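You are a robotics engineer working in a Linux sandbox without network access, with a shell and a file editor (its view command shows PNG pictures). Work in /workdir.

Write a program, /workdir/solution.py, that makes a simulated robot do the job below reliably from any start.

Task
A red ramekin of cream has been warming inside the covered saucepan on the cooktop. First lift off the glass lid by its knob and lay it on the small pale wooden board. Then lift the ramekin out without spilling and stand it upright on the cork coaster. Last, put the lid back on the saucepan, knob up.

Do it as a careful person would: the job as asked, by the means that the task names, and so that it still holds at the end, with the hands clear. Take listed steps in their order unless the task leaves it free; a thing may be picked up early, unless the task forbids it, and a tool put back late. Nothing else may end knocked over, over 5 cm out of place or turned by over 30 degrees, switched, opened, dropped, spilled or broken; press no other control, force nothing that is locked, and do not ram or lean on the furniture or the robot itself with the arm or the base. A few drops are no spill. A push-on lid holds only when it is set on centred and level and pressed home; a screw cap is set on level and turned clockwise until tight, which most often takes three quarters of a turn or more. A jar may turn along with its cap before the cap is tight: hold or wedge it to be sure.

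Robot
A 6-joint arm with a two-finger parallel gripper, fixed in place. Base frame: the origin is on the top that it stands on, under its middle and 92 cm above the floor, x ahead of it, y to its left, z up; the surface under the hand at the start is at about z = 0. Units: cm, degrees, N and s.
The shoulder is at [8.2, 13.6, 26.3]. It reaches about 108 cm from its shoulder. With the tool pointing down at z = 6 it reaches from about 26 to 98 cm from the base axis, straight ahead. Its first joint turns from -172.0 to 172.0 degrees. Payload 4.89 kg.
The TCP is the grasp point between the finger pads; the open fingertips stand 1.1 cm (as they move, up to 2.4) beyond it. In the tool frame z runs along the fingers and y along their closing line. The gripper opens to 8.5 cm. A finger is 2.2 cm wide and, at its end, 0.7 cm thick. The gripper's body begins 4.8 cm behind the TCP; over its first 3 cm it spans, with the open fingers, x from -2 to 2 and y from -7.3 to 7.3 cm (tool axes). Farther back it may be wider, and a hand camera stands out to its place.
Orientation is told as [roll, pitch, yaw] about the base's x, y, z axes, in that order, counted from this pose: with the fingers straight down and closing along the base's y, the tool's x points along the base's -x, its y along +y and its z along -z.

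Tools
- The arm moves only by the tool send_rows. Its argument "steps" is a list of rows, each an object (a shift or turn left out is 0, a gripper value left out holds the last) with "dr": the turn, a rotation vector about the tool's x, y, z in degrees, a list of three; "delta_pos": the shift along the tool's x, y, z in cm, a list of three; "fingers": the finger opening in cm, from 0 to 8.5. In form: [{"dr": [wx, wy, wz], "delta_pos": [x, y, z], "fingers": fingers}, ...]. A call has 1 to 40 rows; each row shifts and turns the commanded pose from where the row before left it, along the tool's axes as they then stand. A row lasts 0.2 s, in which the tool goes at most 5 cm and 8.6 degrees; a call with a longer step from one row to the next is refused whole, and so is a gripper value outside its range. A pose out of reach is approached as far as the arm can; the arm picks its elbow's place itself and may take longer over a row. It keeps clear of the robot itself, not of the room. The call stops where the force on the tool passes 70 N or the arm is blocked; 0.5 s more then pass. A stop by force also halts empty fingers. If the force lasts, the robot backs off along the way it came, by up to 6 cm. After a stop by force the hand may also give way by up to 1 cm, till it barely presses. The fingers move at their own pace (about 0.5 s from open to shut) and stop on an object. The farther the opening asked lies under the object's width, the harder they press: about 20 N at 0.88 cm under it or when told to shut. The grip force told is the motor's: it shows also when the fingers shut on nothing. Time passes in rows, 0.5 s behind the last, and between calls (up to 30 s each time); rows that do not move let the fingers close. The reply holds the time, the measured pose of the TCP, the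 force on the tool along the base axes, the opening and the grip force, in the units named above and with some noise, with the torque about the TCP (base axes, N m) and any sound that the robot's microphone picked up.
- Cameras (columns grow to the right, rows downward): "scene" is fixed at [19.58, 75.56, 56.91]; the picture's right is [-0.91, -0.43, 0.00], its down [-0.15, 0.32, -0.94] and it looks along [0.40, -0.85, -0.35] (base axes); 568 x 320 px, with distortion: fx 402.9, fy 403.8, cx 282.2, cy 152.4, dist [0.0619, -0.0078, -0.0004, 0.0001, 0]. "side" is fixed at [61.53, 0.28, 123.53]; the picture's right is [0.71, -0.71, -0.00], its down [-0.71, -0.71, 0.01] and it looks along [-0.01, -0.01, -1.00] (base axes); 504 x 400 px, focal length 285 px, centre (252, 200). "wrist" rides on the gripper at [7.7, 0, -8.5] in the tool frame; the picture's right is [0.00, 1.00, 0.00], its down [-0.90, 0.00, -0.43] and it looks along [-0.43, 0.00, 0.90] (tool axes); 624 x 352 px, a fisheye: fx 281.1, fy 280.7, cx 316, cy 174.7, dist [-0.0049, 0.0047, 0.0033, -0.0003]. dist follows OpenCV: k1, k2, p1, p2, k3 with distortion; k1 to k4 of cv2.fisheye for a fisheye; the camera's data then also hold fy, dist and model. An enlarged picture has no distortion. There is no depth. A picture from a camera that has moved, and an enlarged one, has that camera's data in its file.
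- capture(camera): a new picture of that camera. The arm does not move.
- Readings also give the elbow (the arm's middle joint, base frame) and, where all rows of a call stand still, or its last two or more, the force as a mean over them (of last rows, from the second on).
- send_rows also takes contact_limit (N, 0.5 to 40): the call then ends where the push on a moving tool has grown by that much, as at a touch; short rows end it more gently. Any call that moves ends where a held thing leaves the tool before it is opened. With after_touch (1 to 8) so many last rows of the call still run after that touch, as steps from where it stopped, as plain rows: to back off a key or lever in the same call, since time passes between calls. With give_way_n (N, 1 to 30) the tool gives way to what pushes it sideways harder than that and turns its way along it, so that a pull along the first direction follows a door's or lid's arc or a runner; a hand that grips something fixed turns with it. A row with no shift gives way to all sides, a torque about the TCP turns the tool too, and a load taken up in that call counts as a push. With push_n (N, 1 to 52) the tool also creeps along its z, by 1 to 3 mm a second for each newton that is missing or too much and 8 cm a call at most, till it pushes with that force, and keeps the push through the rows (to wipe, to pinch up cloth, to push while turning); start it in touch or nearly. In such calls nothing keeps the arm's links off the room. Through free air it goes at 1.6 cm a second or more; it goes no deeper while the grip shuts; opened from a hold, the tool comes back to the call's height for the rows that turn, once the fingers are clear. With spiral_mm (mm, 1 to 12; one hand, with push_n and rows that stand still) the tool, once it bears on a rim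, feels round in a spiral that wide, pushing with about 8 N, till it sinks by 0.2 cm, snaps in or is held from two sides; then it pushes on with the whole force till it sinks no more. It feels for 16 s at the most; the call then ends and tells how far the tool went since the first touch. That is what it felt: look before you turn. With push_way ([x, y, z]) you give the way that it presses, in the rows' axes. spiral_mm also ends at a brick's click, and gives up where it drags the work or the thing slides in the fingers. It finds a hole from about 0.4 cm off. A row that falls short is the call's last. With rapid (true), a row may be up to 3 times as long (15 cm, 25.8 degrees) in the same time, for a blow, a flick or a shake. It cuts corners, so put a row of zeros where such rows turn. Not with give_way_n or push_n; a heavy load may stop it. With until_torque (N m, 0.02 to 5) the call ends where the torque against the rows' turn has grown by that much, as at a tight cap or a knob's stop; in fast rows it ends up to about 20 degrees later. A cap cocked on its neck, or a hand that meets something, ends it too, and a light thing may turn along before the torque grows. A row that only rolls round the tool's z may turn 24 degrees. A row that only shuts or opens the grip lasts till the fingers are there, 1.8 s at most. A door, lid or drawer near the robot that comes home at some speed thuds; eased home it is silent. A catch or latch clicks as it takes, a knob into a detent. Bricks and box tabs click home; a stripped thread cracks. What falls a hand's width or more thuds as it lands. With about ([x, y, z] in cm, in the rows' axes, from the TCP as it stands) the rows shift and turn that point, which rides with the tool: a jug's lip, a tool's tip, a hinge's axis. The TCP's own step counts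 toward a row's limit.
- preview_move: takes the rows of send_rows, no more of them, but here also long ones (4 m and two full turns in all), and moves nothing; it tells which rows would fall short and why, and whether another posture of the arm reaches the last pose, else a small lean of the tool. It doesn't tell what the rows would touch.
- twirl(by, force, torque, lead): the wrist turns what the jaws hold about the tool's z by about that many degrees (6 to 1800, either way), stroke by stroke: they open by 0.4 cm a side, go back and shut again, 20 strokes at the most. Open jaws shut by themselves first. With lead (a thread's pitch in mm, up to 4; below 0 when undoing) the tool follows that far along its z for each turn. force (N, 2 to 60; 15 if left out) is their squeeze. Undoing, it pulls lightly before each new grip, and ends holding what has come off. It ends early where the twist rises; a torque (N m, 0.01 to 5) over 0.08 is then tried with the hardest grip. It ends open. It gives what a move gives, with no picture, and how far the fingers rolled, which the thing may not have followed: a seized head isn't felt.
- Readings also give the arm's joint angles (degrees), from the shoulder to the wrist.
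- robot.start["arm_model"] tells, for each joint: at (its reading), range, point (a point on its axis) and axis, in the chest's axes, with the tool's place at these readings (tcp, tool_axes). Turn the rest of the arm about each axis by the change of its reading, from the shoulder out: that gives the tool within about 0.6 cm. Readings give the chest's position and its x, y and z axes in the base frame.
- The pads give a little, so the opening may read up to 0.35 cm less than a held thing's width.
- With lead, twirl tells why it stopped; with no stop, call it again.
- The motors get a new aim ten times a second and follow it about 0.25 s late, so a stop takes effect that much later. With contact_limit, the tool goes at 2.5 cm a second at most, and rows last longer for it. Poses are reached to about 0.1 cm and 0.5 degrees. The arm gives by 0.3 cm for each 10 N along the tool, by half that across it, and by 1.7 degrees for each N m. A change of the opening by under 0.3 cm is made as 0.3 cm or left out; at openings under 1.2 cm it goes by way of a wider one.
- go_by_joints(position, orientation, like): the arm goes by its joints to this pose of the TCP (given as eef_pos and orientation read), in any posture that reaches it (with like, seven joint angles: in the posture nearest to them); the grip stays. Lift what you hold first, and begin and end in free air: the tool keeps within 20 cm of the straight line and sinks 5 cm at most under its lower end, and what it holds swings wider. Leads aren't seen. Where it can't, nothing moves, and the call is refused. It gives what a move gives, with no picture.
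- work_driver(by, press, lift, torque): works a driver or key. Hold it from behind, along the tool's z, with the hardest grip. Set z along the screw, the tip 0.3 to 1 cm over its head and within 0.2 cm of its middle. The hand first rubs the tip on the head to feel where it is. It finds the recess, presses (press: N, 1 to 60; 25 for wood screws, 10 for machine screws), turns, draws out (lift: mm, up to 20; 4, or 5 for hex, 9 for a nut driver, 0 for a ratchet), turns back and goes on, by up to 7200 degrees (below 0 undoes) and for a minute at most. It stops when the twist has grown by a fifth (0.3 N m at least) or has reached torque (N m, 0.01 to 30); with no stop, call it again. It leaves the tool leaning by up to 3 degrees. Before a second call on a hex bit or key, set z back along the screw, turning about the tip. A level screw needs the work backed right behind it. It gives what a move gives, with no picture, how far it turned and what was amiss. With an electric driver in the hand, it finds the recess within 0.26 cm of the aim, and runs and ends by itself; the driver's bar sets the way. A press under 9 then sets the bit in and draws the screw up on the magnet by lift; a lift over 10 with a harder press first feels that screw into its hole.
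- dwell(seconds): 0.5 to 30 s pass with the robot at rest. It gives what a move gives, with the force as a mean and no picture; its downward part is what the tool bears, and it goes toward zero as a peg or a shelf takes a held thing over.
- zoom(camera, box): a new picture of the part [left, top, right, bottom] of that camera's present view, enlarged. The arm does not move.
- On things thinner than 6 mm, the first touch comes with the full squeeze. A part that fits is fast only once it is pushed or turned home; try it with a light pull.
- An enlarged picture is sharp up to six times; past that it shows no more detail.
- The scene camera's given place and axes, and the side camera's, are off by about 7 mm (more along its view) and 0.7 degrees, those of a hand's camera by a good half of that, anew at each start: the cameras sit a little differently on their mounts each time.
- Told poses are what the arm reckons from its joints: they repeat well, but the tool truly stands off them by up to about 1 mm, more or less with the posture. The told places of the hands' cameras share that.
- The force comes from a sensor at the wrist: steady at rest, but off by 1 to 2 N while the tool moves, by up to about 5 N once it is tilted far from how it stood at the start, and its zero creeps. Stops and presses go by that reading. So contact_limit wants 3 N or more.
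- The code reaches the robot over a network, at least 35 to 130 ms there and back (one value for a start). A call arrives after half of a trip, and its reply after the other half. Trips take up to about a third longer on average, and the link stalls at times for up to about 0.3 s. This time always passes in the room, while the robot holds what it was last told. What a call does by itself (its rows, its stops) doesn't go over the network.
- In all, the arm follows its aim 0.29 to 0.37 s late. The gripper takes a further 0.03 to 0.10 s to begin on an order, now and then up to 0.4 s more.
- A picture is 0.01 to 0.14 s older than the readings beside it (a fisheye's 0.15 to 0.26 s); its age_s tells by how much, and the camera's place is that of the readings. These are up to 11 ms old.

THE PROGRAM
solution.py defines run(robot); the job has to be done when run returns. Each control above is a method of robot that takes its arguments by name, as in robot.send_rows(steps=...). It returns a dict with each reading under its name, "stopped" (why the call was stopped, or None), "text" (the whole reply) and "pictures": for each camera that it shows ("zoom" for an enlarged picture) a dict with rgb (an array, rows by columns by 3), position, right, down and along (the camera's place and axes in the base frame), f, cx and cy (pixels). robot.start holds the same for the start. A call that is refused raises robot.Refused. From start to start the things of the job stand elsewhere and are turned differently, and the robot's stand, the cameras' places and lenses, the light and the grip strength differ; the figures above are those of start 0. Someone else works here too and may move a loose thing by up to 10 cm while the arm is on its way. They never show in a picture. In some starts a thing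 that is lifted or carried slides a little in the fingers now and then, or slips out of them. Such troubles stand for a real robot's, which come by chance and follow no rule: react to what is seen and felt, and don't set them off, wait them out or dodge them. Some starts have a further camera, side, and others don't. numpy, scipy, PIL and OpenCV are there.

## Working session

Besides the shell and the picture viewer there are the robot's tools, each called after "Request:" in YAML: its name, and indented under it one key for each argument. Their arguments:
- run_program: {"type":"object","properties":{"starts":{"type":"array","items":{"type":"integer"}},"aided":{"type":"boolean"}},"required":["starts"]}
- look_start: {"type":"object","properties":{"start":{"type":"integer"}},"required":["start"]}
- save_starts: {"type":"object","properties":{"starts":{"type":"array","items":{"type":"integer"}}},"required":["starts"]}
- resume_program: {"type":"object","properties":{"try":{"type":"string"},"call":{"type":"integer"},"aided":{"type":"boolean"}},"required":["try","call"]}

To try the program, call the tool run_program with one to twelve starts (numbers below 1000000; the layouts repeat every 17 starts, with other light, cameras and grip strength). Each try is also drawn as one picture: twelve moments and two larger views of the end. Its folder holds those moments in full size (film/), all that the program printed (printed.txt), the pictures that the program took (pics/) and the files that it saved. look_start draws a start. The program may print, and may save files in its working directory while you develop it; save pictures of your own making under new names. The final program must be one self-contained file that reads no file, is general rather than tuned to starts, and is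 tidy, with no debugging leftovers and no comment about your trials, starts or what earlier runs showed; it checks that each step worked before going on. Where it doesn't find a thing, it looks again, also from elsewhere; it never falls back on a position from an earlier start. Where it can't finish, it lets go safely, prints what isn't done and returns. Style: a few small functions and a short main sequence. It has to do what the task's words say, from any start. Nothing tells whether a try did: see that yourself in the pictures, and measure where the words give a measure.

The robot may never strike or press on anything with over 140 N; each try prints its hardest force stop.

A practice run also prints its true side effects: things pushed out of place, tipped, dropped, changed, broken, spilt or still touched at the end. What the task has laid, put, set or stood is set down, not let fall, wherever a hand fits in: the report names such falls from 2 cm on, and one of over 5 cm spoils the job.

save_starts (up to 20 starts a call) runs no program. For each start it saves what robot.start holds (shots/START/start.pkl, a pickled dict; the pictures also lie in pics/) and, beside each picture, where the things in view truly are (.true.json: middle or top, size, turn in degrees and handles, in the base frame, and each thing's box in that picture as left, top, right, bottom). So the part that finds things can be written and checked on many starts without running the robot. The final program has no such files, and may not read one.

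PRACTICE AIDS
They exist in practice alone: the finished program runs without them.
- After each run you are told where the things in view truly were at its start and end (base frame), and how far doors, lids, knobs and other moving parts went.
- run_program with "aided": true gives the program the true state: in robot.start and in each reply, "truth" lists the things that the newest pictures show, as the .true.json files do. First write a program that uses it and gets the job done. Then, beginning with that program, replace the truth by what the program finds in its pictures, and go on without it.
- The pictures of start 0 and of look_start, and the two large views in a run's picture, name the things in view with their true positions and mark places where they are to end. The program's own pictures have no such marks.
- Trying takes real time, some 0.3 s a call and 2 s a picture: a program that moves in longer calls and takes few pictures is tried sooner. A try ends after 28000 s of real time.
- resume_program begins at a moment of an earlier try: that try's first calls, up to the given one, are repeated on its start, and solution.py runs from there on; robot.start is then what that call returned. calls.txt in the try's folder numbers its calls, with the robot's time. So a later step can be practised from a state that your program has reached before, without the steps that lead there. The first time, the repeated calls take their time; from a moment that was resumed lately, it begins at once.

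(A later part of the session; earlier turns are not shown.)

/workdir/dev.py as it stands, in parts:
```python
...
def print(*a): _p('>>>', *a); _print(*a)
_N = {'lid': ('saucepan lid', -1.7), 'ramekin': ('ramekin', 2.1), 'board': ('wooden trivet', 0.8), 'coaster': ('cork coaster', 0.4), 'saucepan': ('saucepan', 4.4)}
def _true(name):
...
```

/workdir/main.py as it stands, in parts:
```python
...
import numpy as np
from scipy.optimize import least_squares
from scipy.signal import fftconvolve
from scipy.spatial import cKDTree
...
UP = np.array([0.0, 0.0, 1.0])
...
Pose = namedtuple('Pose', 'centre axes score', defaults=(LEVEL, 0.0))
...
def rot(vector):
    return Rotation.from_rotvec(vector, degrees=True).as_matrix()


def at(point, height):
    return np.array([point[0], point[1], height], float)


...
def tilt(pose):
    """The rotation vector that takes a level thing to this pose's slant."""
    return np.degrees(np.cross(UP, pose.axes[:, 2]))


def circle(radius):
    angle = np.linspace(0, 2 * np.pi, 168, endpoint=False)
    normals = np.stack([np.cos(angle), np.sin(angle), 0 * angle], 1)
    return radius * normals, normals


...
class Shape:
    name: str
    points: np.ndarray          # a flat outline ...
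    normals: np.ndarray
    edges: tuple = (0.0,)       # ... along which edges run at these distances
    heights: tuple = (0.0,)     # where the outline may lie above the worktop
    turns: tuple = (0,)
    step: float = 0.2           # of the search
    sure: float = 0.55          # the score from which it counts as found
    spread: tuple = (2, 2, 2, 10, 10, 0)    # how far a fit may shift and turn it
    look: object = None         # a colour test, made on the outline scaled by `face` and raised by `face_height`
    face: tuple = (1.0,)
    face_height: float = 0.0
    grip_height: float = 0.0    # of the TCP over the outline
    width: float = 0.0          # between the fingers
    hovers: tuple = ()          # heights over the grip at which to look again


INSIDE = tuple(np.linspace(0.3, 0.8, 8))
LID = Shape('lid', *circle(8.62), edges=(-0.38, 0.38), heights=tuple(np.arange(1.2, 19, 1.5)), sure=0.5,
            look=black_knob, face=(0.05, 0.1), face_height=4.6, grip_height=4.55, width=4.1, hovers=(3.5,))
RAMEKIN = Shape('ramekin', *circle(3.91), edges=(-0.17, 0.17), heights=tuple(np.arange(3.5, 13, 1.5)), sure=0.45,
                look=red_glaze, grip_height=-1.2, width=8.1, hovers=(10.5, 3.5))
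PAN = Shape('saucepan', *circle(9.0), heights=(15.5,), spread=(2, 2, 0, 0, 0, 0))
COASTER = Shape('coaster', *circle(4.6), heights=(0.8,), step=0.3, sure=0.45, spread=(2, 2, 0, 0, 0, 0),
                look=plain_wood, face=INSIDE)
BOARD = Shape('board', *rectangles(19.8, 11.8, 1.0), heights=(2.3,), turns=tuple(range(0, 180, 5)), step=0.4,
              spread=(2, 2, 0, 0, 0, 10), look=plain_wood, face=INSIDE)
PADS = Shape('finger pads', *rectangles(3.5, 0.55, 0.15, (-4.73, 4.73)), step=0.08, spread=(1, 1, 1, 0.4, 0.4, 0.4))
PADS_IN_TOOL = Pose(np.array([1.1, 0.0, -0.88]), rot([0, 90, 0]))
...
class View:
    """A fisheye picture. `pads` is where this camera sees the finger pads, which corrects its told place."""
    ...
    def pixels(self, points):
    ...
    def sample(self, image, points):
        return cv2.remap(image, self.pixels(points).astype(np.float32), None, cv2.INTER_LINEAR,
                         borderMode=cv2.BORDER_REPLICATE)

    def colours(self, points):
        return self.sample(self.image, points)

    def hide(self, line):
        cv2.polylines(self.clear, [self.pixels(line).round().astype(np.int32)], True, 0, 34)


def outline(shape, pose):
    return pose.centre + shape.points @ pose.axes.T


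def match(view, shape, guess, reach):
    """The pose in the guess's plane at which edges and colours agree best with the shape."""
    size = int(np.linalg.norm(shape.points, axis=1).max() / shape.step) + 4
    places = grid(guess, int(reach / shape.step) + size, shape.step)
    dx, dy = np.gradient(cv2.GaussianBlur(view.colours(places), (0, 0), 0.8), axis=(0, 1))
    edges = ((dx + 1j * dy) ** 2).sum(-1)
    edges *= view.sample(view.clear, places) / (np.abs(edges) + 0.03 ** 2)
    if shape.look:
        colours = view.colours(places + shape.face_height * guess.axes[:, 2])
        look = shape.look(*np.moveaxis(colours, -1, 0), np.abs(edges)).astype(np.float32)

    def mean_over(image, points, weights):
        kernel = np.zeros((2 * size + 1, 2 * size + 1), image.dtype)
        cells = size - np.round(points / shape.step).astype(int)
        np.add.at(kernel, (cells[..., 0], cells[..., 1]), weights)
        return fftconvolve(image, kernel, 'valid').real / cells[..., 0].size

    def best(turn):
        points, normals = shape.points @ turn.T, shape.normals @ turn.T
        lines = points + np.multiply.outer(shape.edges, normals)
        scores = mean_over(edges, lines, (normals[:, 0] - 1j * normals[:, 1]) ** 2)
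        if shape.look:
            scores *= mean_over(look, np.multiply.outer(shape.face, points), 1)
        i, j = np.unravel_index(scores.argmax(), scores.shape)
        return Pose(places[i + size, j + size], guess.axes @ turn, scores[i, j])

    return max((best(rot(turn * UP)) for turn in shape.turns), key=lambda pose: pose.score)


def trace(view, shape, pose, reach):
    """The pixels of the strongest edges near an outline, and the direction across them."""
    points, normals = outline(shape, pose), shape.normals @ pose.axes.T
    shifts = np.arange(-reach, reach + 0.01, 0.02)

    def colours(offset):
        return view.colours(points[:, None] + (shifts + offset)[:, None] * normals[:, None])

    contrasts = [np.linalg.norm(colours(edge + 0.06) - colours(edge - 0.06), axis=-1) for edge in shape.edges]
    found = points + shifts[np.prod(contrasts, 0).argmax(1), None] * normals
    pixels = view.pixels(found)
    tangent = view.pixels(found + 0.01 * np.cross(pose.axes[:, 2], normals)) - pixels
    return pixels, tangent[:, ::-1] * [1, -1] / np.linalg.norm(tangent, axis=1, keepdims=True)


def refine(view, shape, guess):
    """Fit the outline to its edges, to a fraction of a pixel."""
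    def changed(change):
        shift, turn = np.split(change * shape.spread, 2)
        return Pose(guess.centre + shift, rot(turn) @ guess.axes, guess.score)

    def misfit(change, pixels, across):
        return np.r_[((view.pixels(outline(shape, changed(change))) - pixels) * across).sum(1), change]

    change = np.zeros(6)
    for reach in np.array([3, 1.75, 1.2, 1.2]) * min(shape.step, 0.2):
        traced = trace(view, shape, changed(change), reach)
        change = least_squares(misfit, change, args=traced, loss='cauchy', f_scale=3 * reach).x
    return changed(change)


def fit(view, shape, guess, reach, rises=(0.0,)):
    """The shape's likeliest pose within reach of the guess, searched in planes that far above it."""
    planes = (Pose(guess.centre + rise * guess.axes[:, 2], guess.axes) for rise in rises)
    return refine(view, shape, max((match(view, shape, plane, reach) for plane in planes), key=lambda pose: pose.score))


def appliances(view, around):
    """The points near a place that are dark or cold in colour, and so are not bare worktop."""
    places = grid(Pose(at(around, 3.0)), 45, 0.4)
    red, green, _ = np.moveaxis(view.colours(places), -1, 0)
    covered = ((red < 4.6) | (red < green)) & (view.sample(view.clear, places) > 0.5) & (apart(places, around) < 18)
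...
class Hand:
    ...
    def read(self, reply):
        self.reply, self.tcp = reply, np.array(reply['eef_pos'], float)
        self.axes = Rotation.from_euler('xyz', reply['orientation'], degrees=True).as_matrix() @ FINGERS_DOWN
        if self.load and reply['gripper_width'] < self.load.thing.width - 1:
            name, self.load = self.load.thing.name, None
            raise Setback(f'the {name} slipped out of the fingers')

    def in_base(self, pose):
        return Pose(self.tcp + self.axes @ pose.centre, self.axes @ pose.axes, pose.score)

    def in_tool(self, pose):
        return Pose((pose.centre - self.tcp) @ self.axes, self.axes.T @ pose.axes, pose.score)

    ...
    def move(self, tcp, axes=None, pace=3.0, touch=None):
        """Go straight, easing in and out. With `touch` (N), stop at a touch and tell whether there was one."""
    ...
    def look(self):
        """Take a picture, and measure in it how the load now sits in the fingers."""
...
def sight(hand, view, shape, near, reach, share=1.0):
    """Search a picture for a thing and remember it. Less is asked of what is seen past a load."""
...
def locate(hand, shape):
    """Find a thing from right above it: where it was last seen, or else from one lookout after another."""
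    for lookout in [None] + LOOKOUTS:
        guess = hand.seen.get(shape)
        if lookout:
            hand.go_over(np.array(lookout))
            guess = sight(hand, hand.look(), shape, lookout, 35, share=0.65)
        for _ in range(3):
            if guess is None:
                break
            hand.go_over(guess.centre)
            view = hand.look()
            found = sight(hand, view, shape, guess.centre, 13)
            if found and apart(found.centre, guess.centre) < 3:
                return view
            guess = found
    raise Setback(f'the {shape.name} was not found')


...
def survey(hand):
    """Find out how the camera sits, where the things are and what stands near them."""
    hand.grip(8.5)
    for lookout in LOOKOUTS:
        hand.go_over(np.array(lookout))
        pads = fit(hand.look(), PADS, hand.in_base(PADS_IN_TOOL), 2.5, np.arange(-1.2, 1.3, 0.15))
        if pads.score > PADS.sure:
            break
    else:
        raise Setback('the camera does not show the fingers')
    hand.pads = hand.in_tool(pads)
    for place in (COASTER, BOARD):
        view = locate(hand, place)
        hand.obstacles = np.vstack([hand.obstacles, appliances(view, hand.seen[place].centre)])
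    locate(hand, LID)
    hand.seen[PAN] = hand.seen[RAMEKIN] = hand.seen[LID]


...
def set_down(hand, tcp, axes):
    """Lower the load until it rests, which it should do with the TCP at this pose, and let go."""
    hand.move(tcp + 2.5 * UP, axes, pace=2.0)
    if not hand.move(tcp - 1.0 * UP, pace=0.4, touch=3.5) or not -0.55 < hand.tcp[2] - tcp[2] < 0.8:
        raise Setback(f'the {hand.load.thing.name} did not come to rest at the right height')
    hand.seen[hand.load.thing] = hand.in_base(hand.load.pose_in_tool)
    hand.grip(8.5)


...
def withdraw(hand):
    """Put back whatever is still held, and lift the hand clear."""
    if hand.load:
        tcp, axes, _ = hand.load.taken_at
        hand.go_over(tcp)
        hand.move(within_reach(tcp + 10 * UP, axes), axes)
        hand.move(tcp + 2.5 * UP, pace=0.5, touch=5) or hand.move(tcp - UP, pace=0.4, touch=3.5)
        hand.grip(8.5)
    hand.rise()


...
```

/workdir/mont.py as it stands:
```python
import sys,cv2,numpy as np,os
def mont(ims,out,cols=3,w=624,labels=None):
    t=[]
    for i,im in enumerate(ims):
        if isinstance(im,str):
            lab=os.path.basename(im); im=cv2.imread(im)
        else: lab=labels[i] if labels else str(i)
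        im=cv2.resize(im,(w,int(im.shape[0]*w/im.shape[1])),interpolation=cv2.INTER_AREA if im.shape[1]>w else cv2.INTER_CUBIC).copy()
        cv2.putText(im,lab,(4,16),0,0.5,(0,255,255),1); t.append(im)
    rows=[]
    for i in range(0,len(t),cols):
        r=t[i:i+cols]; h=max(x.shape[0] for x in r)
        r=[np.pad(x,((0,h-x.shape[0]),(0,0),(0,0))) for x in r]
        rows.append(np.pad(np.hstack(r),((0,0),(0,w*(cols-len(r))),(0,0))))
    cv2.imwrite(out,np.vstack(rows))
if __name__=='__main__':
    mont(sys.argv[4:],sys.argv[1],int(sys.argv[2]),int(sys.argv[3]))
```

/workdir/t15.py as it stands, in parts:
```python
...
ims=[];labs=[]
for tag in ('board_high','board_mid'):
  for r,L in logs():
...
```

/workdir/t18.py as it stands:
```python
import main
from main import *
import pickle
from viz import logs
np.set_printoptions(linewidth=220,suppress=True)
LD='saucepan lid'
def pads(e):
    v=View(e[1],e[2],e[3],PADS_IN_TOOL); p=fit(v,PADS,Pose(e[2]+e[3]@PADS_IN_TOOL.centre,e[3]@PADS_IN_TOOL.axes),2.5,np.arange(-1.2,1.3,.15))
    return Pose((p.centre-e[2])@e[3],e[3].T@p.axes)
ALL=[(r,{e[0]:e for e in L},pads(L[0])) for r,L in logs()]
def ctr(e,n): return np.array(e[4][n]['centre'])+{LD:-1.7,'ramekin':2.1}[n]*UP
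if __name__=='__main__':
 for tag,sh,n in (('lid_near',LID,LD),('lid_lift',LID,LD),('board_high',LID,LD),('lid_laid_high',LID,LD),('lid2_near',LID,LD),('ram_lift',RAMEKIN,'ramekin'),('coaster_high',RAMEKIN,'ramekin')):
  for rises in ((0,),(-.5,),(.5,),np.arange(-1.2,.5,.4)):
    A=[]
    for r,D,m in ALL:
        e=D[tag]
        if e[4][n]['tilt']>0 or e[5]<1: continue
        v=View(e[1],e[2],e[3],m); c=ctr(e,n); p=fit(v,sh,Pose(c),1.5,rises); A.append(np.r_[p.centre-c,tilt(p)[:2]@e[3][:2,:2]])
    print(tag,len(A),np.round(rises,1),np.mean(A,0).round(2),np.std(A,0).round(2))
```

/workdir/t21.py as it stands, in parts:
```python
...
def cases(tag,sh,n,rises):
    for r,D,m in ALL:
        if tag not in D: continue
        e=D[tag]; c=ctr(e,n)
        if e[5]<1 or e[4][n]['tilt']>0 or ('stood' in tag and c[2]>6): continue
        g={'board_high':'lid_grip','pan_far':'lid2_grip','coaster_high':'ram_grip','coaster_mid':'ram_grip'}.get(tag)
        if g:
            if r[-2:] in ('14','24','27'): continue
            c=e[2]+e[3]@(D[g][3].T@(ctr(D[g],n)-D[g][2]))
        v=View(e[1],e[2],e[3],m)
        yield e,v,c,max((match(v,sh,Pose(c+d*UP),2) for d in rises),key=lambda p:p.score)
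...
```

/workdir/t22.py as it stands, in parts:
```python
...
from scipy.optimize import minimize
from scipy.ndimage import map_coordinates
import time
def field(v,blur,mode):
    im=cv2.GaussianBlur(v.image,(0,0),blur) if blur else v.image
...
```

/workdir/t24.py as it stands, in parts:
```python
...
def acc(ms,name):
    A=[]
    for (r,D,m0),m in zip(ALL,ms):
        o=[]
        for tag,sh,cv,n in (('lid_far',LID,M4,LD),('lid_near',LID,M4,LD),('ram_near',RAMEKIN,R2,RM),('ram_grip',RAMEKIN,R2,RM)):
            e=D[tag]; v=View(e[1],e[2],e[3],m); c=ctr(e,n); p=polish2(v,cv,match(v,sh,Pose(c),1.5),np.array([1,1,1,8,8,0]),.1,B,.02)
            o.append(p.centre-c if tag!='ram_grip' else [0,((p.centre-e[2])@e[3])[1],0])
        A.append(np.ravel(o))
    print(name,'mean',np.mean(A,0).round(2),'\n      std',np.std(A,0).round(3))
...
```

View /workdir/start0/pics/000_scene.png

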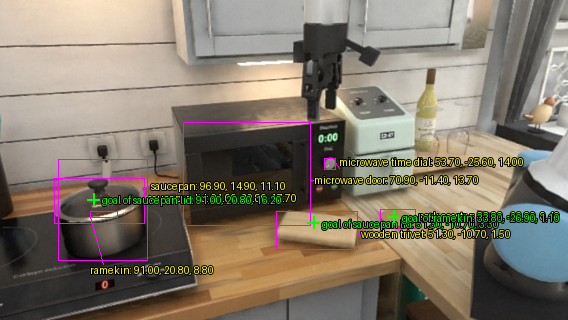

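```bash
cd /workdir && cat runs/006_start5/dbg.txt | cut -c1-220; cat viz.py; ls runs/006_start5
```

```text
grip 8.5 8.52 0.0 [0.1, 0.0, 0.1]
mv t4 [46.6 -7.4 35. ] ori [0.0, 0.0, -10.4] err [-0.01 -0.02 -0.02] F [0.4, 0.9, 0.2] T  w 8.52 elb 115.3  
  fit  finger pads reach 2.5 z 35 score 0.87 [45.42 -7.45 35.93] tilt [-10.5 -56.3]   0.4s
mv t6 [46.6 -7.4 35. ] ori [0.0, 0.0, -10.3] err [ 0.02  0.   -0.02] F [0.1, 0.7, 0.1] T  w 8.52 elb 115.2  
  fit  coaster reach 35 z 35 score 0.63 [41.67 -7.08  0.8 ] tilt [0. 0.]  ERR [-0.03  0.02  0.  ] 0 0.1s
mv t8 [38.2 -6.4 35. ] ori [0.0, -0.1, -11.2] err [-0.01  0.01  0.01] F [0.3, -0.2, 0.0] T  w 8.52 elb 124.0  
  fit  coaster reach 13 z 35 score 0.68 [41.65 -7.07  0.8 ] tilt [0. 0.]  ERR [-0.05  0.03  0.  ] 0 0.1s
mv t10 [46.8 -6.5 35. ] ori [0.0, 0.1, -25.3] err [-0.02  0.02  0.  ] F [-0.1, 0.8, -0.1] T  w 8.52 elb 115.0  
  fit  board reach 35 z 35 score 0.74 [64.74  2.02  2.3 ] tilt [0. 0.]  ERR [-0.36 -0.08  0.  ] 0 0.3s
mv t13 [61.2  1.9 35. ] ori [-0.1, 0.1, 1.9] err [-0.02  0.02 -0.05] F [-0.5, 0.1, 0.2] T  w 8.52 elb 96.1  
  fit  board reach 13 z 35 score 0.72 [64.94  2.15  2.3 ] tilt [0. 0.]  ERR [-0.16  0.05  0.  ] 0 0.2s
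mv t16 [46.8 -6.5 35. ] ori [0.1, -0.2, -24.9] err [ 0.08 -0.06  0.01] F [0.3, 0.4, 0.1] T  w 8.52 elb 115.1  
  fit  lid reach 35 z 35 score 0.59 [87.97 24.69 15.82] tilt [ 1.7 -1.9]  ERR [ 0.57  0.39 -0.18] 0 2.5s
mv t24 [84.5 24.3 35. ] ori [0.4, 0.1, 6.4] err [ 0.13 -0.18 -0.03] F [-0.7, 0.2, 0.1] T  w 8.52 elb 32.7  
  fit  lid reach 13 z 35 score 0.87 [87.41 24.37 15.69] tilt [-1.9 -2.3]  ERR [ 0.01  0.07 -0.31] 0 0.6s
grip 8.5 8.52 0.0 [-0.7, 0.3, 0.5]
mv t28 [83.9 24.3 35. ] ori [0.0, -0.1, 1.7] err [ 0.03 -0.01  0.04] F [0.3, -0.2, -0.3] T  w 8.52 elb 35.7  
  fit  lid reach 13 z 35 score 0.88 [87.44 24.37 15.98] tilt [ 0.1 -0.6]  ERR [ 0.04  0.07 -0.02] 0 0.5s
mv t30 [87.4 24.4 24. ] ori [0.0, -0.1, 1.8] err [-0.06 -0.11 -0.03] F [-0.4, 0.2, 0.2] T  w 8.52 elb 39.3  
  fit  lid reach 2.5 z 24 score 0.88 [87.42 24.26 16.04] tilt [1.1 0.6]  ERR [ 0.02 -0.04  0.04] 0 0.1s
mv t32 [87.5 24.2 23.4] ori [-0.4, 0.3, 1.3] err [ 0.02  0.07 -0.04] F [-0.4, 0.4, 0.2] T  w 8.52 elb 38.6  
mv t34 [87.5 24.2 20.6] ori [-0.3, 0.3, 1.3] err [ 0.03 -0.01  0.08] F [-0.2, 0.3, 0.2] T [-0.06, -0.02, 0.01] w 8.52 elb 41.5  
grip 0 4.04 43.7 [-0.4, 0.3, -0.1]
mv t38 [87.5 24.2 23.7] ori [-0.3, 0.3, 1.3] err [-0.01  0.   -0.06] F [-0.1, 0.1, -3.1] T  w 4.04 elb 38.3  
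mv t40 [86.5 23.9 35. ] ori [-0.3, 0.3, 1.3] err [-0.03  0.04 -0.05] F [0.2, -0.4, -3.4] T  w 4.04 elb 22.7  
mv t44 [62.4  4.5 35. ] ori [-0.1, 0.3, -42.8] err [ 0.02 -0.1  -0.02] F [-0.2, 0.4, -2.9] T  w 4.04 elb 93.9  
  fit held lid reach 1.5 z 35 score 0.69 [62.41  4.45 30.01] tilt [4.7 5.2] intool [-0.02  0.03  4.97] ERR [ 0.01 -0.05 -0.39] 0 0.2s
  fit  board reach 13 z 35 score 0.57 [64.96  2.2   2.3 ] tilt [0. 0.]  ERR [-0.14  0.1   0.  ] 0 0.1s
mv t47 [62.4  4.3 22. ] ori [-0.1, -6.7, -31.0] err [-0.03  0.01  0.  ] F [-0.3, -0.3, -2.2] T  w 4.04 elb 110.6  
  fit held lid reach 1.5 z 22 score 0.68 [62.91  4.   16.8 ] tilt [0.9 2. ] intool [0.02 0.02 5.23] ERR [ 0.21 -0.1  -0.6 ] 7 0.1s
  fit  board reach 1.5 z 22 score 0.50 [64.87  2.32  2.3 ] tilt [0. 0.]  ERR [-0.23  0.22  0.  ] 0 0.1s
mv t50 [62.2  4.5 11.9] ori [0.3, -8.8, -31.1] err [ 0.1  -0.05 -0.  ] F [-0.5, 0.0, -2.3] T  w 4.04 elb 117.3  
mv t53 [62.2  4.5  8.4] ori [0.3, -8.8, -31.1] err [-0.07 -0.02  1.13] F [-0.6, -0.2, -2.7] T [0.03, -0.06, 0.0] w 4.04 elb 118.2 stopped in row 11: the force on the tool changed by as much  
   !! saucepan lid [62.5, 4.3, 6.6] -> [62.6, 4.0, 5.9] -77.0 0
grip 8.5 8.52 0.2 [-0.5, -0.1, 0.5]
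mv t56 [62.2  4.5 14.1] ori [0.2, -8.7, -31.1] err [-0.03  0.02 -0.02] F [-0.4, -0.5, -0.1] T  w 8.52 elb 116.7  
  fit  lid reach 2.5 z 14 score 0.89 [62.6   4.02  4.1 ] tilt [1.4 2.5]  ERR [-0.    0.02 -0.1 ] 0 0.1s
mv t59 [62.1  4.5 17.1] ori [0.2, -8.7, -31.1] err [0.02 0.01 0.  ] F [-0.5, 0.4, -0.3] T  w 8.52 elb 115.3  
mv t61 [62.2  4.5 35. ] ori [0.2, -8.7, -31.1] err [-0.1   0.02  0.07] F [-0.2, -0.3, -0.3] T  w 8.52 elb 100.9  
mv t63 [59.5  5.5 35. ] ori [0.3, -0.2, -25.9] err [-0.01 -0.02  0.01] F [0.2, 0.1, -0.3] T  w 8.52 elb 98.7  
  fit  board reach 13 z 35 score 0.20 [64.83  2.23  2.3 ] tilt [0. 0.]  ERR [-0.27  0.13  0.  ] 0 0.1s
>>> Done: lay the lid on the board.
grip 8.5 8.52 0.1 [0.2, -0.3, -0.2]
mv t68 [83.9 24.3 35. ] ori [-0.2, 0.1, 1.8] err [-0.03  0.16 -0.19] F [-0.7, -0.3, 0.1] T  w 8.52 elb 35.5  
  fit  ramekin reach 13 z 35 score 0.85 [87.46 24.32 10.71] tilt [ 2.9 -3.5]  ERR [ 0.06  0.02 -0.19] 0 0.2s
  fit  saucepan reach 13 z 35 score 0.89 [87.41 24.33 15.5 ] tilt [0. 0.]  ERR [0.   0.04 0.  ] 0 0.1s
mv t71 [87.4 24.3 20. ] ori [0.1, 0.2, 16.6] err [-0.01  0.01 -0.01] F [-0.6, 0.1, 0.3] T  w 8.52 elb 42.6  
  fit  ramekin reach 2.5 z 20 score 0.80 [87.35 24.31 10.97] tilt [0.4 1.9]  ERR [-0.05  0.01  0.07] 0 0.1s
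mv t73 [87.4 24.3 13.3] ori [-0.2, -0.4, 16.6] err [-0.01 -0.08  0.02] F [-0.3, -0.6, 0.7] T  w 8.52 elb 48.3  
  fit  ramekin reach 2.5 z 13 score 0.83 [87.39 24.29 10.95] tilt [0.5 0.3]  ERR [-0.01 -0.01  0.05] 0 0.1s
mv t74 [87.4 24.3 12.6] ori [0.1, 0.3, 16.6] err [ 0.01 -0.04 -0.02] F [-0.4, -0.2, 0.0] T  w 8.52 elb 47.7  
mv t77 [87.4 24.3  9.8] ori [0.1, 0.3, 16.6] err [-0.04  0.07  0.02] F [-0.1, 0.4, 0.8] T [-0.07, 0.0, 0.03] w 8.52 elb 48.9  
grip 0 8.12 43.5 [-0.8, 0.4, 3.1]
mv t80 [87.4 24.4 12.8] ori [0.1, 0.2, 16.6] err [ 0.01  0.   -0.12] F [-0.3, 0.1, -1.9] T  w 8.12 elb 47.7  
mv t84 [86.5 24.1 35. ] ori [0.1, 0.2, 16.6] err [ 0.07 -0.08 -0.03] F [0.0, 0.5, -2.1] T  w 8.12 elb 22.3  
mv t90 [38.2 -6.4 35. ] ori [-0.2, 0.4, -10.9] err [ 0.03 -0.09  0.14] F [0.2, 0.3, -1.2] T  w 8.12 elb 123.5  
  fit held ramekin reach 1.5 z 35 score 0.71 [37.91 -6.38 36.78] tilt [0.7 3.7] intool [ 0.35  0.03 -1.64] ERR [-0.39  0.12  0.58] 0 0.1s
  fit  coaster reach 13 z 35 score 0.50 [41.69 -7.06  0.8 ] tilt [0. 0.]  ERR [-0.01  0.04  0.  ] 0 0.1s
mv t93 [42.1 -7.2 22. ] ori [-0.1, -3.6, -11.3] err [ 0.03 -0.01 -0.03] F [-0.7, 0.3, -1.1] T  w 8.12 elb 137.5  
  fit held ramekin reach 1.5 z 22 score 0.68 [41.77 -7.09 23.5 ] tilt [ 1.2 -1.3] intool [ 0.31  0.03 -1.55] ERR [-0.53  0.11  0.4 ] 4 0.1s
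  fit  coaster reach 1.5 z 22 score 0.71 [41.66 -7.06  0.8 ] tilt [0. 0.]  ERR [-0.04  0.04  0.  ] 0 0.0s
mv t97 [42.  -7.2  6. ] ori [-1.4, -2.6, -11.2] err [0.07 0.09 0.06] F [0.3, 0.1, -0.9] T  w 8.12 elb 147.1  
mv t99 [42.  -7.2  2.5] ori [-1.4, -2.6, -11.2] err [0.07 0.03 1.61] F [-0.2, 0.0, -1.2] T [0.01, -0.02, -0.02] w 8.12 elb 147.4 stopped in row 10: the force on the tool changed by as much  
grip 8.5 8.52 0.0 [-0.4, -0.1, 0.3]
mv t103 [42.1 -7.2  8.6] ori [-1.4, -2.6, -11.2] err [-0.04  0.01  0.08] F [-0.3, -0.2, -0.3] T  w 8.52 elb 146.4  
  fit  ramekin reach 2.5 z 9 score 0.77 [42.1  -7.24  5.01] tilt [-0.2  0. ]  ERR [-0.    0.06  0.01] 0 0.1s
mv t105 [42.1 -7.2 11.7] ori [-1.4, -2.5, -11.2] err [-0.03  0.01 -0.09] F [-0.8, 0.1, 0.2] T  w 8.52 elb 145.0  
mv t108 [42.  -7.2 35. ] ori [-1.4, -2.6, -11.2] err [ 0.02 -0.03  0.05] F [-0.4, 0.1, 0.1] T  w 8.52 elb 121.9  
mv t109 [38.7 -6.5 35. ] ori [0.0, -0.1, -11.2] err [-0.01  0.05 -0.03] F [0.7, 0.2, 0.5] T  w 8.52 elb 123.6  
  fit  coaster reach 13 z 35 score 0.22 [51.88 -6.6   0.8 ] tilt [0. 0.]  ERR [10.18  0.5   0.  ] 0 0.1s
>>> Done: stand the ramekin on the coaster.
grip 8.5 8.52 0.1 [0.5, 0.1, 0.3]
mv t114 [59.5  5.5 35. ] ori [-0.1, 0.1, -26.1] err [ 0.06 -0.11 -0.09] F [-1.0, 0.1, 0.3] T  w 8.52 elb 98.4  
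  fit  lid reach 13 z 35 score 0.87 [62.55  4.05  3.88] tilt [2.2 4.9]  ERR [-0.05  0.05 -0.32] 0 0.4s
mv t118 [62.9  3.9 11.9] ori [0.2, 0.2, -30.9] err [-0.04  0.03 -0.01] F [-0.5, -0.2, 0.2] T  w 8.52 elb 110.8  
  fit  lid reach 2.5 z 12 score 0.84 [62.63  3.99  4.12] tilt [2.2 2.6]  ERR [ 0.03 -0.01 -0.08] 0 0.1s
mv t119 [62.8  3.8 11.5] ori [-0.4, -0.1, -31.4] err [-0.04  0.01  0.05] F [-0.7, 0.2, 1.0] T  w 8.52 elb 111.0  
mv t122 [62.8  3.8  8.7] ori [-0.4, -0.1, -31.4] err [ 0.04 -0.02 -0.06] F [-0.2, -0.2, 0.8] T [0.03, -0.03, 0.01] w 8.52 elb 111.8  
grip 0 4.04 43.3 [0.2, 0.0, 0.7]
mv t126 [62.9  3.8 11.6] ori [-0.3, -0.1, -31.4] err [-0.02  0.    0.03] F [-0.4, -0.1, -3.0] T  w 4.04 elb 110.9  
mv t129 [62.8  3.8 35. ] ori [-0.3, -0.1, -31.4] err [-0.05 -0.03  0.01] F [0.0, 0.0, -3.5] T  w 4.04 elb 93.5  
mv t133 [83.9 24.2 35. ] ori [-0.5, -0.1, 1.6] err [-0.01  0.05  0.  ] F [0.1, -0.4, -2.6] T  w 4.04 elb 35.7  
  fit held lid reach 1.5 z 35 score 0.69 [83.5  24.21 30.08] tilt [1.4 6.2] intool [ 0.41 -0.02  4.92] ERR [-0.1  -0.09 -0.52] 0 0.2s
  fit  saucepan reach 13 z 35 score 0.62 [87.39 24.31 15.5 ] tilt [0. 0.]  ERR [-0.02  0.02  0.  ] 0 0.1s
mv t135 [87.3 24.5 26.9] ori [-1.9, -6.1, 1.6] err [ 0.05  0.02 -0.01] F [-0.6, -0.2, -2.1] T  w 4.04 elb 45.2  
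  fit held lid reach 1.5 z 27 score 0.67 [87.43 24.35 22.23] tilt [-0.3 -1.3] intool [ 0.38 -0.02  4.67] ERR [ 0.23 -0.05 -0.27] 6 0.2s
  fit  saucepan reach 1.5 z 27 score 0.42 [87.25 24.31 15.5 ] tilt [0. 0.]  ERR [-0.16  0.02  0.  ] 0 0.1s
mv t137 [87.2 24.5 23.2] ori [-1.6, -5.1, 2.0] err [ 0.05 -0.02 -0.01] F [-0.2, 0.0, -2.5] T  w 4.04 elb 47.8  
mv t140 [87.2 24.5 19.7] ori [-1.4, -4.8, 2.0] err [ 0.05 -0.    1.39] F [0.4, -0.2, -2.2] T [0.02, -0.08, 0.01] w 4.04 elb 49.4 stopped in row 10: the force on the tool changed by as much  
   !! saucepan lid [87.1, 24.4, 18.4] -> [87.4, 24.4, 17.8] -43.0 0
grip 8.5 8.52 0.0 [-0.3, 0.0, 0.7]
mv t143 [87.3 24.5 25.6] ori [-1.4, -4.9, 2.0] err [-0.12  0.03  0.02] F [0.2, -0.1, 0.2] T  w 8.52 elb 45.4  
  fit  lid reach 2.5 z 26 score 0.93 [87.32 24.37 16.09] tilt [1.7 1.8]  ERR [-0.08 -0.03 -0.01] 0 0.1s
mv t146 [87.2 24.5 28.6] ori [-1.4, -4.9, 2.0] err [ 0.   -0.01 -0.03] F [-0.4, 0.2, -0.1] T  w 8.52 elb 41.9  
mv t147 [87.2 24.5 35. ] ori [-1.4, -4.9, 2.0] err [0.  0.  0.1] F [0.0, -0.3, 0.1] T  w 8.52 elb 31.0  
mv t148 [83.8 24.3 35. ] ori [0.0, -0.3, 1.4] err [-0.01  0.02 -0.07] F [0.7, -0.5, -0.3] T  w 8.52 elb 36.7  
  fit  saucepan reach 13 z 35 score 0.94 [87.29 24.48 15.5 ] tilt [0. 0.]  ERR [-0.12  0.19  0.  ] 0 0.1s
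>>> Done: put the lid back on the saucepan.
import numpy as np,cv2,glob,pickle
from mont import mont
RUNS=sorted(glob.glob('runs/00[34]_*'))
def logs(runs=None):
    for r in runs or RUNS:
        yield r,pickle.load(open(r+'/log.pkl','rb'))
def project(c,P):
    d=P-c['position']; x,y,z=d@c['right'],d@c['down'],d@c['along']
    r=np.hypot(x,y)+1e-9; t=np.arctan2(r,z); k=c['dist']
    s=t*(1+k[0]*t**2+k[1]*t**4+k[2]*t**6+k[3]*t**8)/r
    return np.stack([c['cx']+c['f']*x*s,c['cy']+c['fy']*y*s],-1)
def ortho(c,ctr,half,step):
    g=np.arange(-half,half+1e-6,step); X,Y=np.meshgrid(g,g)
    P=np.stack([ctr[0]+Y,ctr[1]+X,0*X+ctr[2]],-1); uv=project(c,P).astype(np.float32)
    return cv2.remap(c['rgb'],uv[...,0],uv[...,1],cv2.INTER_CUBIC)
def polar(c,ctr,r0,r1,step=0.02):
    a=np.radians(np.arange(0,360,0.75))[None]; r=np.arange(r0,r1,step)[:,None]
    P=np.stack([ctr[0]+r*np.cos(a),ctr[1]+r*np.sin(a),0*r*a+ctr[2]],-1); uv=project(c,P).astype(np.float32)
    im=cv2.remap(c['rgb'],uv[...,0],uv[...,1],cv2.INTER_CUBIC)[:,:,::-1].copy()
    for rr in np.arange(np.ceil(r0*2)/2,r1,0.5):
        y=int((rr-r0)/step); im[y,::8]=(0,255,0)
    return im
calls.txt
dbg.txt
film
film.png
log.pkl
pics
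printed.txt
solution.py
```

```bash
cd /workdir && cp main.py main_v1.py && python - <<'EOF'
s=open('main.py').read()
s=s.replace("from scipy.optimize import least_squares\n","from scipy.ndimage import map_coordinates\nfrom scipy.optimize import minimize\n")
s=s.replace("""    edges: tuple = (0.0,)       # ... along which edges run at these distances
""","""    edges: tuple = ((0, 0),)    # ... along which edges run, so far outward and upward; the first two are searched for
""")
s=s.replace("spread: tuple = (2, 2, 2, 10, 10, 0)    # how far","spread: tuple = (1, 1, 1, 10, 10, 0)    # how far")
s=s.replace("""LID = Shape('lid', *circle(8.62), edges=(-0.38, 0.38), heights=tuple(np.arange(1.2, 19, 1.5)), sure=0.5,
            look""","""LID = Shape('lid', *circle(8.62), edges=((0.45, -0.27), (-0.37, 0.1), (-0.52, -0.45), (-6.57, 4.15)),
            heights=tuple(np.arange(1.2, 19, 1.5)), sure=0.5,
            look""")
s=s.replace("edges=(-0.17, 0.17),","edges=((-0.16, -0.08), (0.21, -0.08)),")
s=s.replace("spread=(2, 2, 0, 0, 0, 0)","spread=(1, 1, 0, 0, 0, 0)").replace("spread=(2, 2, 0, 0, 0, 10)","spread=(1, 1, 0, 0, 0, 10)").replace("spread=(1, 1, 1, 0.4, 0.4, 0.4)","spread=(0.3, 0.3, 0.3, 1, 1, 1)")
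a=s.index("def match(view"); 
s=s[:a]+'''def edge_field(image, blur, faint):
    """Edges as complex numbers: the angle is twice their normal's, the length levels off at 1."""
    down, across = np.gradient(cv2.GaussianBlur(image, (0, 0), blur), axis=(0, 1))
    edges = ((down + 1j * across) ** 2).sum(-1)
    return edges / (np.abs(edges) + faint ** 2)


'''+s[a:]
s=s.replace("""    dx, dy = np.gradient(cv2.GaussianBlur(view.colours(places), (0, 0), 0.8), axis=(0, 1))
    edges = ((dx + 1j * dy) ** 2).sum(-1)
    edges *= view.sample(view.clear, places) / (np.abs(edges) + 0.03 ** 2)
""","""    edges = edge_field(view.colours(places), 0.8, 0.03) * view.sample(view.clear, places)
""")
s=s.replace("lines = points + np.multiply.outer(shape.edges, normals)","lines = np.array([points + outward * normals for outward, _ in shape.edges[:2]])")
a=s.index("def trace(view"); b=s.index("def fit(view")
s=s[:a]+'''def refine(view, shape, guess):
    """Shift and turn the shape until its edges lie on the picture's, to a fraction of a pixel."""
    free = np.diag(shape.spread)[np.flatnonzero(shape.spread)]
    lines = np.array([shape.points + outward * shape.normals + upward * UP for outward, upward in shape.edges])
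    strokes = np.array([lines, lines + 0.01 * np.cross(UP, shape.normals)]).reshape(2, -1, 3)

    def changed(change):
        shift, turn = np.split(change @ free, 2)
        return Pose(guess.centre + shift, rot(turn) @ guess.axes, guess.score)

    def misfit(change, edges):
        pose = changed(change)
        starts, ends = view.pixels(pose.centre + strokes @ pose.axes.T)
        along = (ends - starts) @ [-1j, 1]
        crossing = map_coordinates(edges, starts.T[::-1], order=1) * (along / np.abs(along)) ** 2
        return crossing.real.mean() + 0.02 * change @ change

    change = np.zeros(len(free))
    for blur, size in ((1.3, 0.3), (0.1, 0.1)):
        simplex = change + size * np.vstack([np.eye(len(free)), np.full(len(free), -0.5)])
        change = minimize(misfit, change, (edge_field(view.image, blur, 0.1) * view.clear,), 'Nelder-Mead',
                          options={'initial_simplex': simplex, 'xatol': 0.01, 'fatol': 0.001}).x
    return changed(change)


'''+s[b:]
open('main.py','w').write(s)
EOF
cat > t25.py <<'EOF'
from t18 import *
import time
print([k for k in ALL[0][1]])
def truth(e,n):
    t=e[4][n]; c=np.array(t['centre'])
    if n=='saucepan': return c+4.4*UP-8.33*rot(t['yaw']*UP)[:,0]
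    return c+{LD:-1.7,'ramekin':2.1,'wooden trivet':.8,'cork coaster':.4}[n]*UP
def rep(tag,sh,n,reach,rises=None,held=None):
    A=[];S=[];t0=time.time()
    for r,D,m in ALL:
        if tag not in D: continue
        e=D[tag]
        if n not in e[4] or e[5]<1: continue
        c=truth(e,n); v=View(e[1],e[2],e[3],m)
        g={'board_high':'lid_grip','board_mid':'lid_grip','pan_far':'lid2_grip','pan_mid':'lid2_grip','coaster_high':'ram_grip','coaster_mid':'ram_grip'}.get(tag)
        if g:
            if r[-2:] in ('14','24','27'): continue
            hn=LD if 'lid' in g else 'ramekin'; hs=LID if 'lid' in g else RAMEKIN
            ch=e[2]+e[3]@(D[g][3].T@(ctr(D[g],hn)-D[g][2]))
            if hn==n: c=ch
            else: v.hide(outline(hs,Pose(ch)))
        elif e[4][n]['tilt']>0: continue
        if rises is None: p=fit(v,sh,Pose(at(c,0)),reach,sh.heights)
        else: p=fit(v,sh,Pose(c),reach,rises)
        H=rot(np.degrees(np.arctan2(-e[3][0,1],e[3][1,1]))*UP)
        A.append(np.r_[(p.centre-c)@H,(tilt(p)@H)[:2]]); S.append(p.score)
    if A: print('%-14s %-8s'%(tag,sh.name),len(A),np.mean(A,0).round(2),np.std(A,0).round(2),np.abs(A).max(0).round(1),'score %.2f-%.2f'%(min(S),max(S)),'%.2fs'%((time.time()-t0)/len(A)))
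if __name__=='__main__':
    N=(-.6,0,.6); Hd=np.arange(-1.2,.5,.4)
    rep('lid_far',LID,LD,13); rep('lid_near',LID,LD,2.5,N); rep('lid_laid_high',LID,LD,13); rep('lid2_near',LID,LD,2.5,N)
    rep('board_high',LID,LD,1.5,Hd); rep('pan_far',LID,LD,1.5,Hd)
    rep('ram_far',RAMEKIN,'ramekin',13); rep('ram_near',RAMEKIN,'ramekin',2.5,N); rep('coaster_high',RAMEKIN,'ramekin',1.5,Hd)
    rep('ram_far',PAN,'saucepan',13); rep('pan_far',PAN,'saucepan',13); rep('lid_far',PAN,'saucepan',13)
    rep('board_high',BOARD,'wooden trivet',13); rep('coaster_high',COASTER,'cork coaster',13)
    rep('survey',BOARD,'wooden trivet',30); rep('survey',COASTER,'cork coaster',30)
EOF
python t25.py
```

```text
['survey', 'lid_far', 'cal-90', 'cal0', 'cal90', 'lid_near', 'lid_grip', 'lid_lift', 'board_high', 'board_mid', 'board_low', 'lid_laid', 'lid_laid_high', 'ram_far', 'ram_high', 'ram_near', 'ram_around', 'z_pan', 'ram_grip', 'ram_lift', 'coaster_high', 'coaster_mid', 'coaster_low', 'z_coaster', 'ram_stood', 'ram_stood_high', 'lid2_high', 'lid2_near', 'lid2_grip', 'pan_far', 'pan_mid', 'pan_near', 'lid_back', 'end']
lid_far        lid      15 [ 0.09 -0.02 -0.17  0.35 -0.61] [0.07 0.11 0.14 0.19 0.27] [0.2 0.3 0.4 0.7 1. ] score 0.87-0.95 0.68s
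lid_near       lid      15 [-0.02 -0.03 -0.12 -0.15  0.03] [0.07 0.09 0.17 0.87 0.48] [0.2 0.2 0.4 1.8 0.9] score 0.76-0.91 0.17s
lid_laid_high  lid      15 [-0.18 -0.15 -0.61 -1.28  1.67] [0.12 0.09 0.29 0.71 0.83] [0.4 0.3 0.9 2.2 2.6] score 0.81-0.89 0.58s
lid2_near      lid      15 [-0.08 -0.04 -0.1  -0.17  0.44] [0.07 0.06 0.14 0.45 1.36] [0.2 0.2 0.5 1.6 3.3] score 0.87-0.91 0.13s
board_high     lid      12 [-0.04 -0.1  -0.21 -0.02  0.27] [0.05 0.12 0.25 1.74 0.59] [0.1 0.3 0.7 3.  1.4] score 0.67-0.72 0.16s
pan_far        lid      10 [-0.01  0.01 -0.09  0.81 -0.1 ] [0.08 0.06 0.21 1.13 0.84] [0.1 0.1 0.5 3.2 2.5] score 0.65-0.73 0.19s
ram_far        ramekin  15 [-0.   -0.06 -0.31  0.61  0.96] [0.22 0.13 0.28 0.5  1.14] [0.4 0.3 0.8 1.5 2.6] score 0.73-0.85 0.28s
ram_near       ramekin  15 [-0.05 -0.01  0.    0.25  0.36] [0.05 0.06 0.06 0.31 0.3 ] [0.1 0.1 0.1 0.7 0.9] score 0.74-0.86 0.11s
coaster_high   ramekin  8 [-0.02  0.05 -0.08 -0.44  1.3 ] [0.22 0.12 0.46 0.46 1.22] [0.4 0.2 1.2 1.1 2.9] score 0.41-0.70 0.12s
ram_far        saucepan 15 [-0.22 -0.01  0.    0.    0.  ] [0.12 0.12 0.   0.   0.  ] [0.4 0.2 0.  0.  0. ] score 0.91-0.97 0.08s
pan_far        saucepan 10 [-0.32  0.83  0.    0.    0.  ] [0.73 1.23 0.   0.   0.  ] [1.7 3.1 0.  0.  0. ] score 0.37-0.47 0.10s
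lid_far        saucepan 15 [ 0.   -0.04  0.    0.    0.  ] [0.13 0.11 0.   0.   0.  ] [0.3 0.3 0.  0.  0. ] score 0.96-0.98 0.10s
board_high     board    12 [-0.31 -0.12  0.    0.    0.  ] [0.13 0.1  0.   0.   0.  ] [0.6 0.3 0.  0.  0. ] score 0.38-0.46 0.16s
coaster_high   coaster  8 [-0.23 -0.09  0.    0.    0.  ] [0.11 0.13 0.   0.   0.  ] [0.4 0.3 0.  0.  0. ] score 0.57-0.77 0.06s
survey         board    15 [-0.51 -0.21  0.    0.    0.  ] [0.18 0.15 0.   0.   0.  ] [0.8 0.6 0.  0.  0. ] score 0.74-0.83 0.28s
survey         coaster  15 [-0.35 -0.11  0.    0.    0.  ] [0.17 0.17 0.   0.   0.  ] [0.7 0.4 0.  0.  0. ] score 0.40-0.74 0.09s
```

```bash
cd /workdir && python - <<'EOF'
s=open('main.py').read()
s=s.replace("""    if not hand.move(tcp - 1.0 * UP, pace=0.4, touch=3.5) or not -0.55 < hand.tcp[2] - tcp[2] < 0.8:
""","""    if not hand.move(tcp - 1.5 * UP, pace=0.4, touch=3.5) or hand.tcp[2] > tcp[2] + 1.5:
""")
s=s.replace("""        pads = fit(hand.look(), PADS, hand.in_base(PADS_IN_TOOL), 2.5, np.arange(-1.2, 1.3, 0.15))
""","""        view = hand.look()
        pads = fit(view, PADS, hand.in_base(PADS_IN_TOOL), 2.5, np.arange(-1.2, 1.3, 0.15))
""")
s=s.replace("""    hand.pads = hand.in_tool(pads)
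""","""    hand.pads = view.pads = hand.in_tool(pads)
    for shape in (COASTER, BOARD, LID):
        sight(hand, view, shape, lookout, 50, share=0.65)
""")
s=s.replace("""        hand.move(tcp + 2.5 * UP, pace=0.5, touch=5) or hand.move(tcp - UP, pace=0.4, touch=3.5)
""","""        if not hand.move(tcp + 2.5 * UP, pace=0.5, touch=5):
            hand.move(tcp - UP, pace=0.4, touch=3.5)
""")
open('main.py','w').write(s)
EOF
cat main.py dev.py > solution.py; python -c "import solution" ; rm -f dbg.txt
```

```text
(no output)
```

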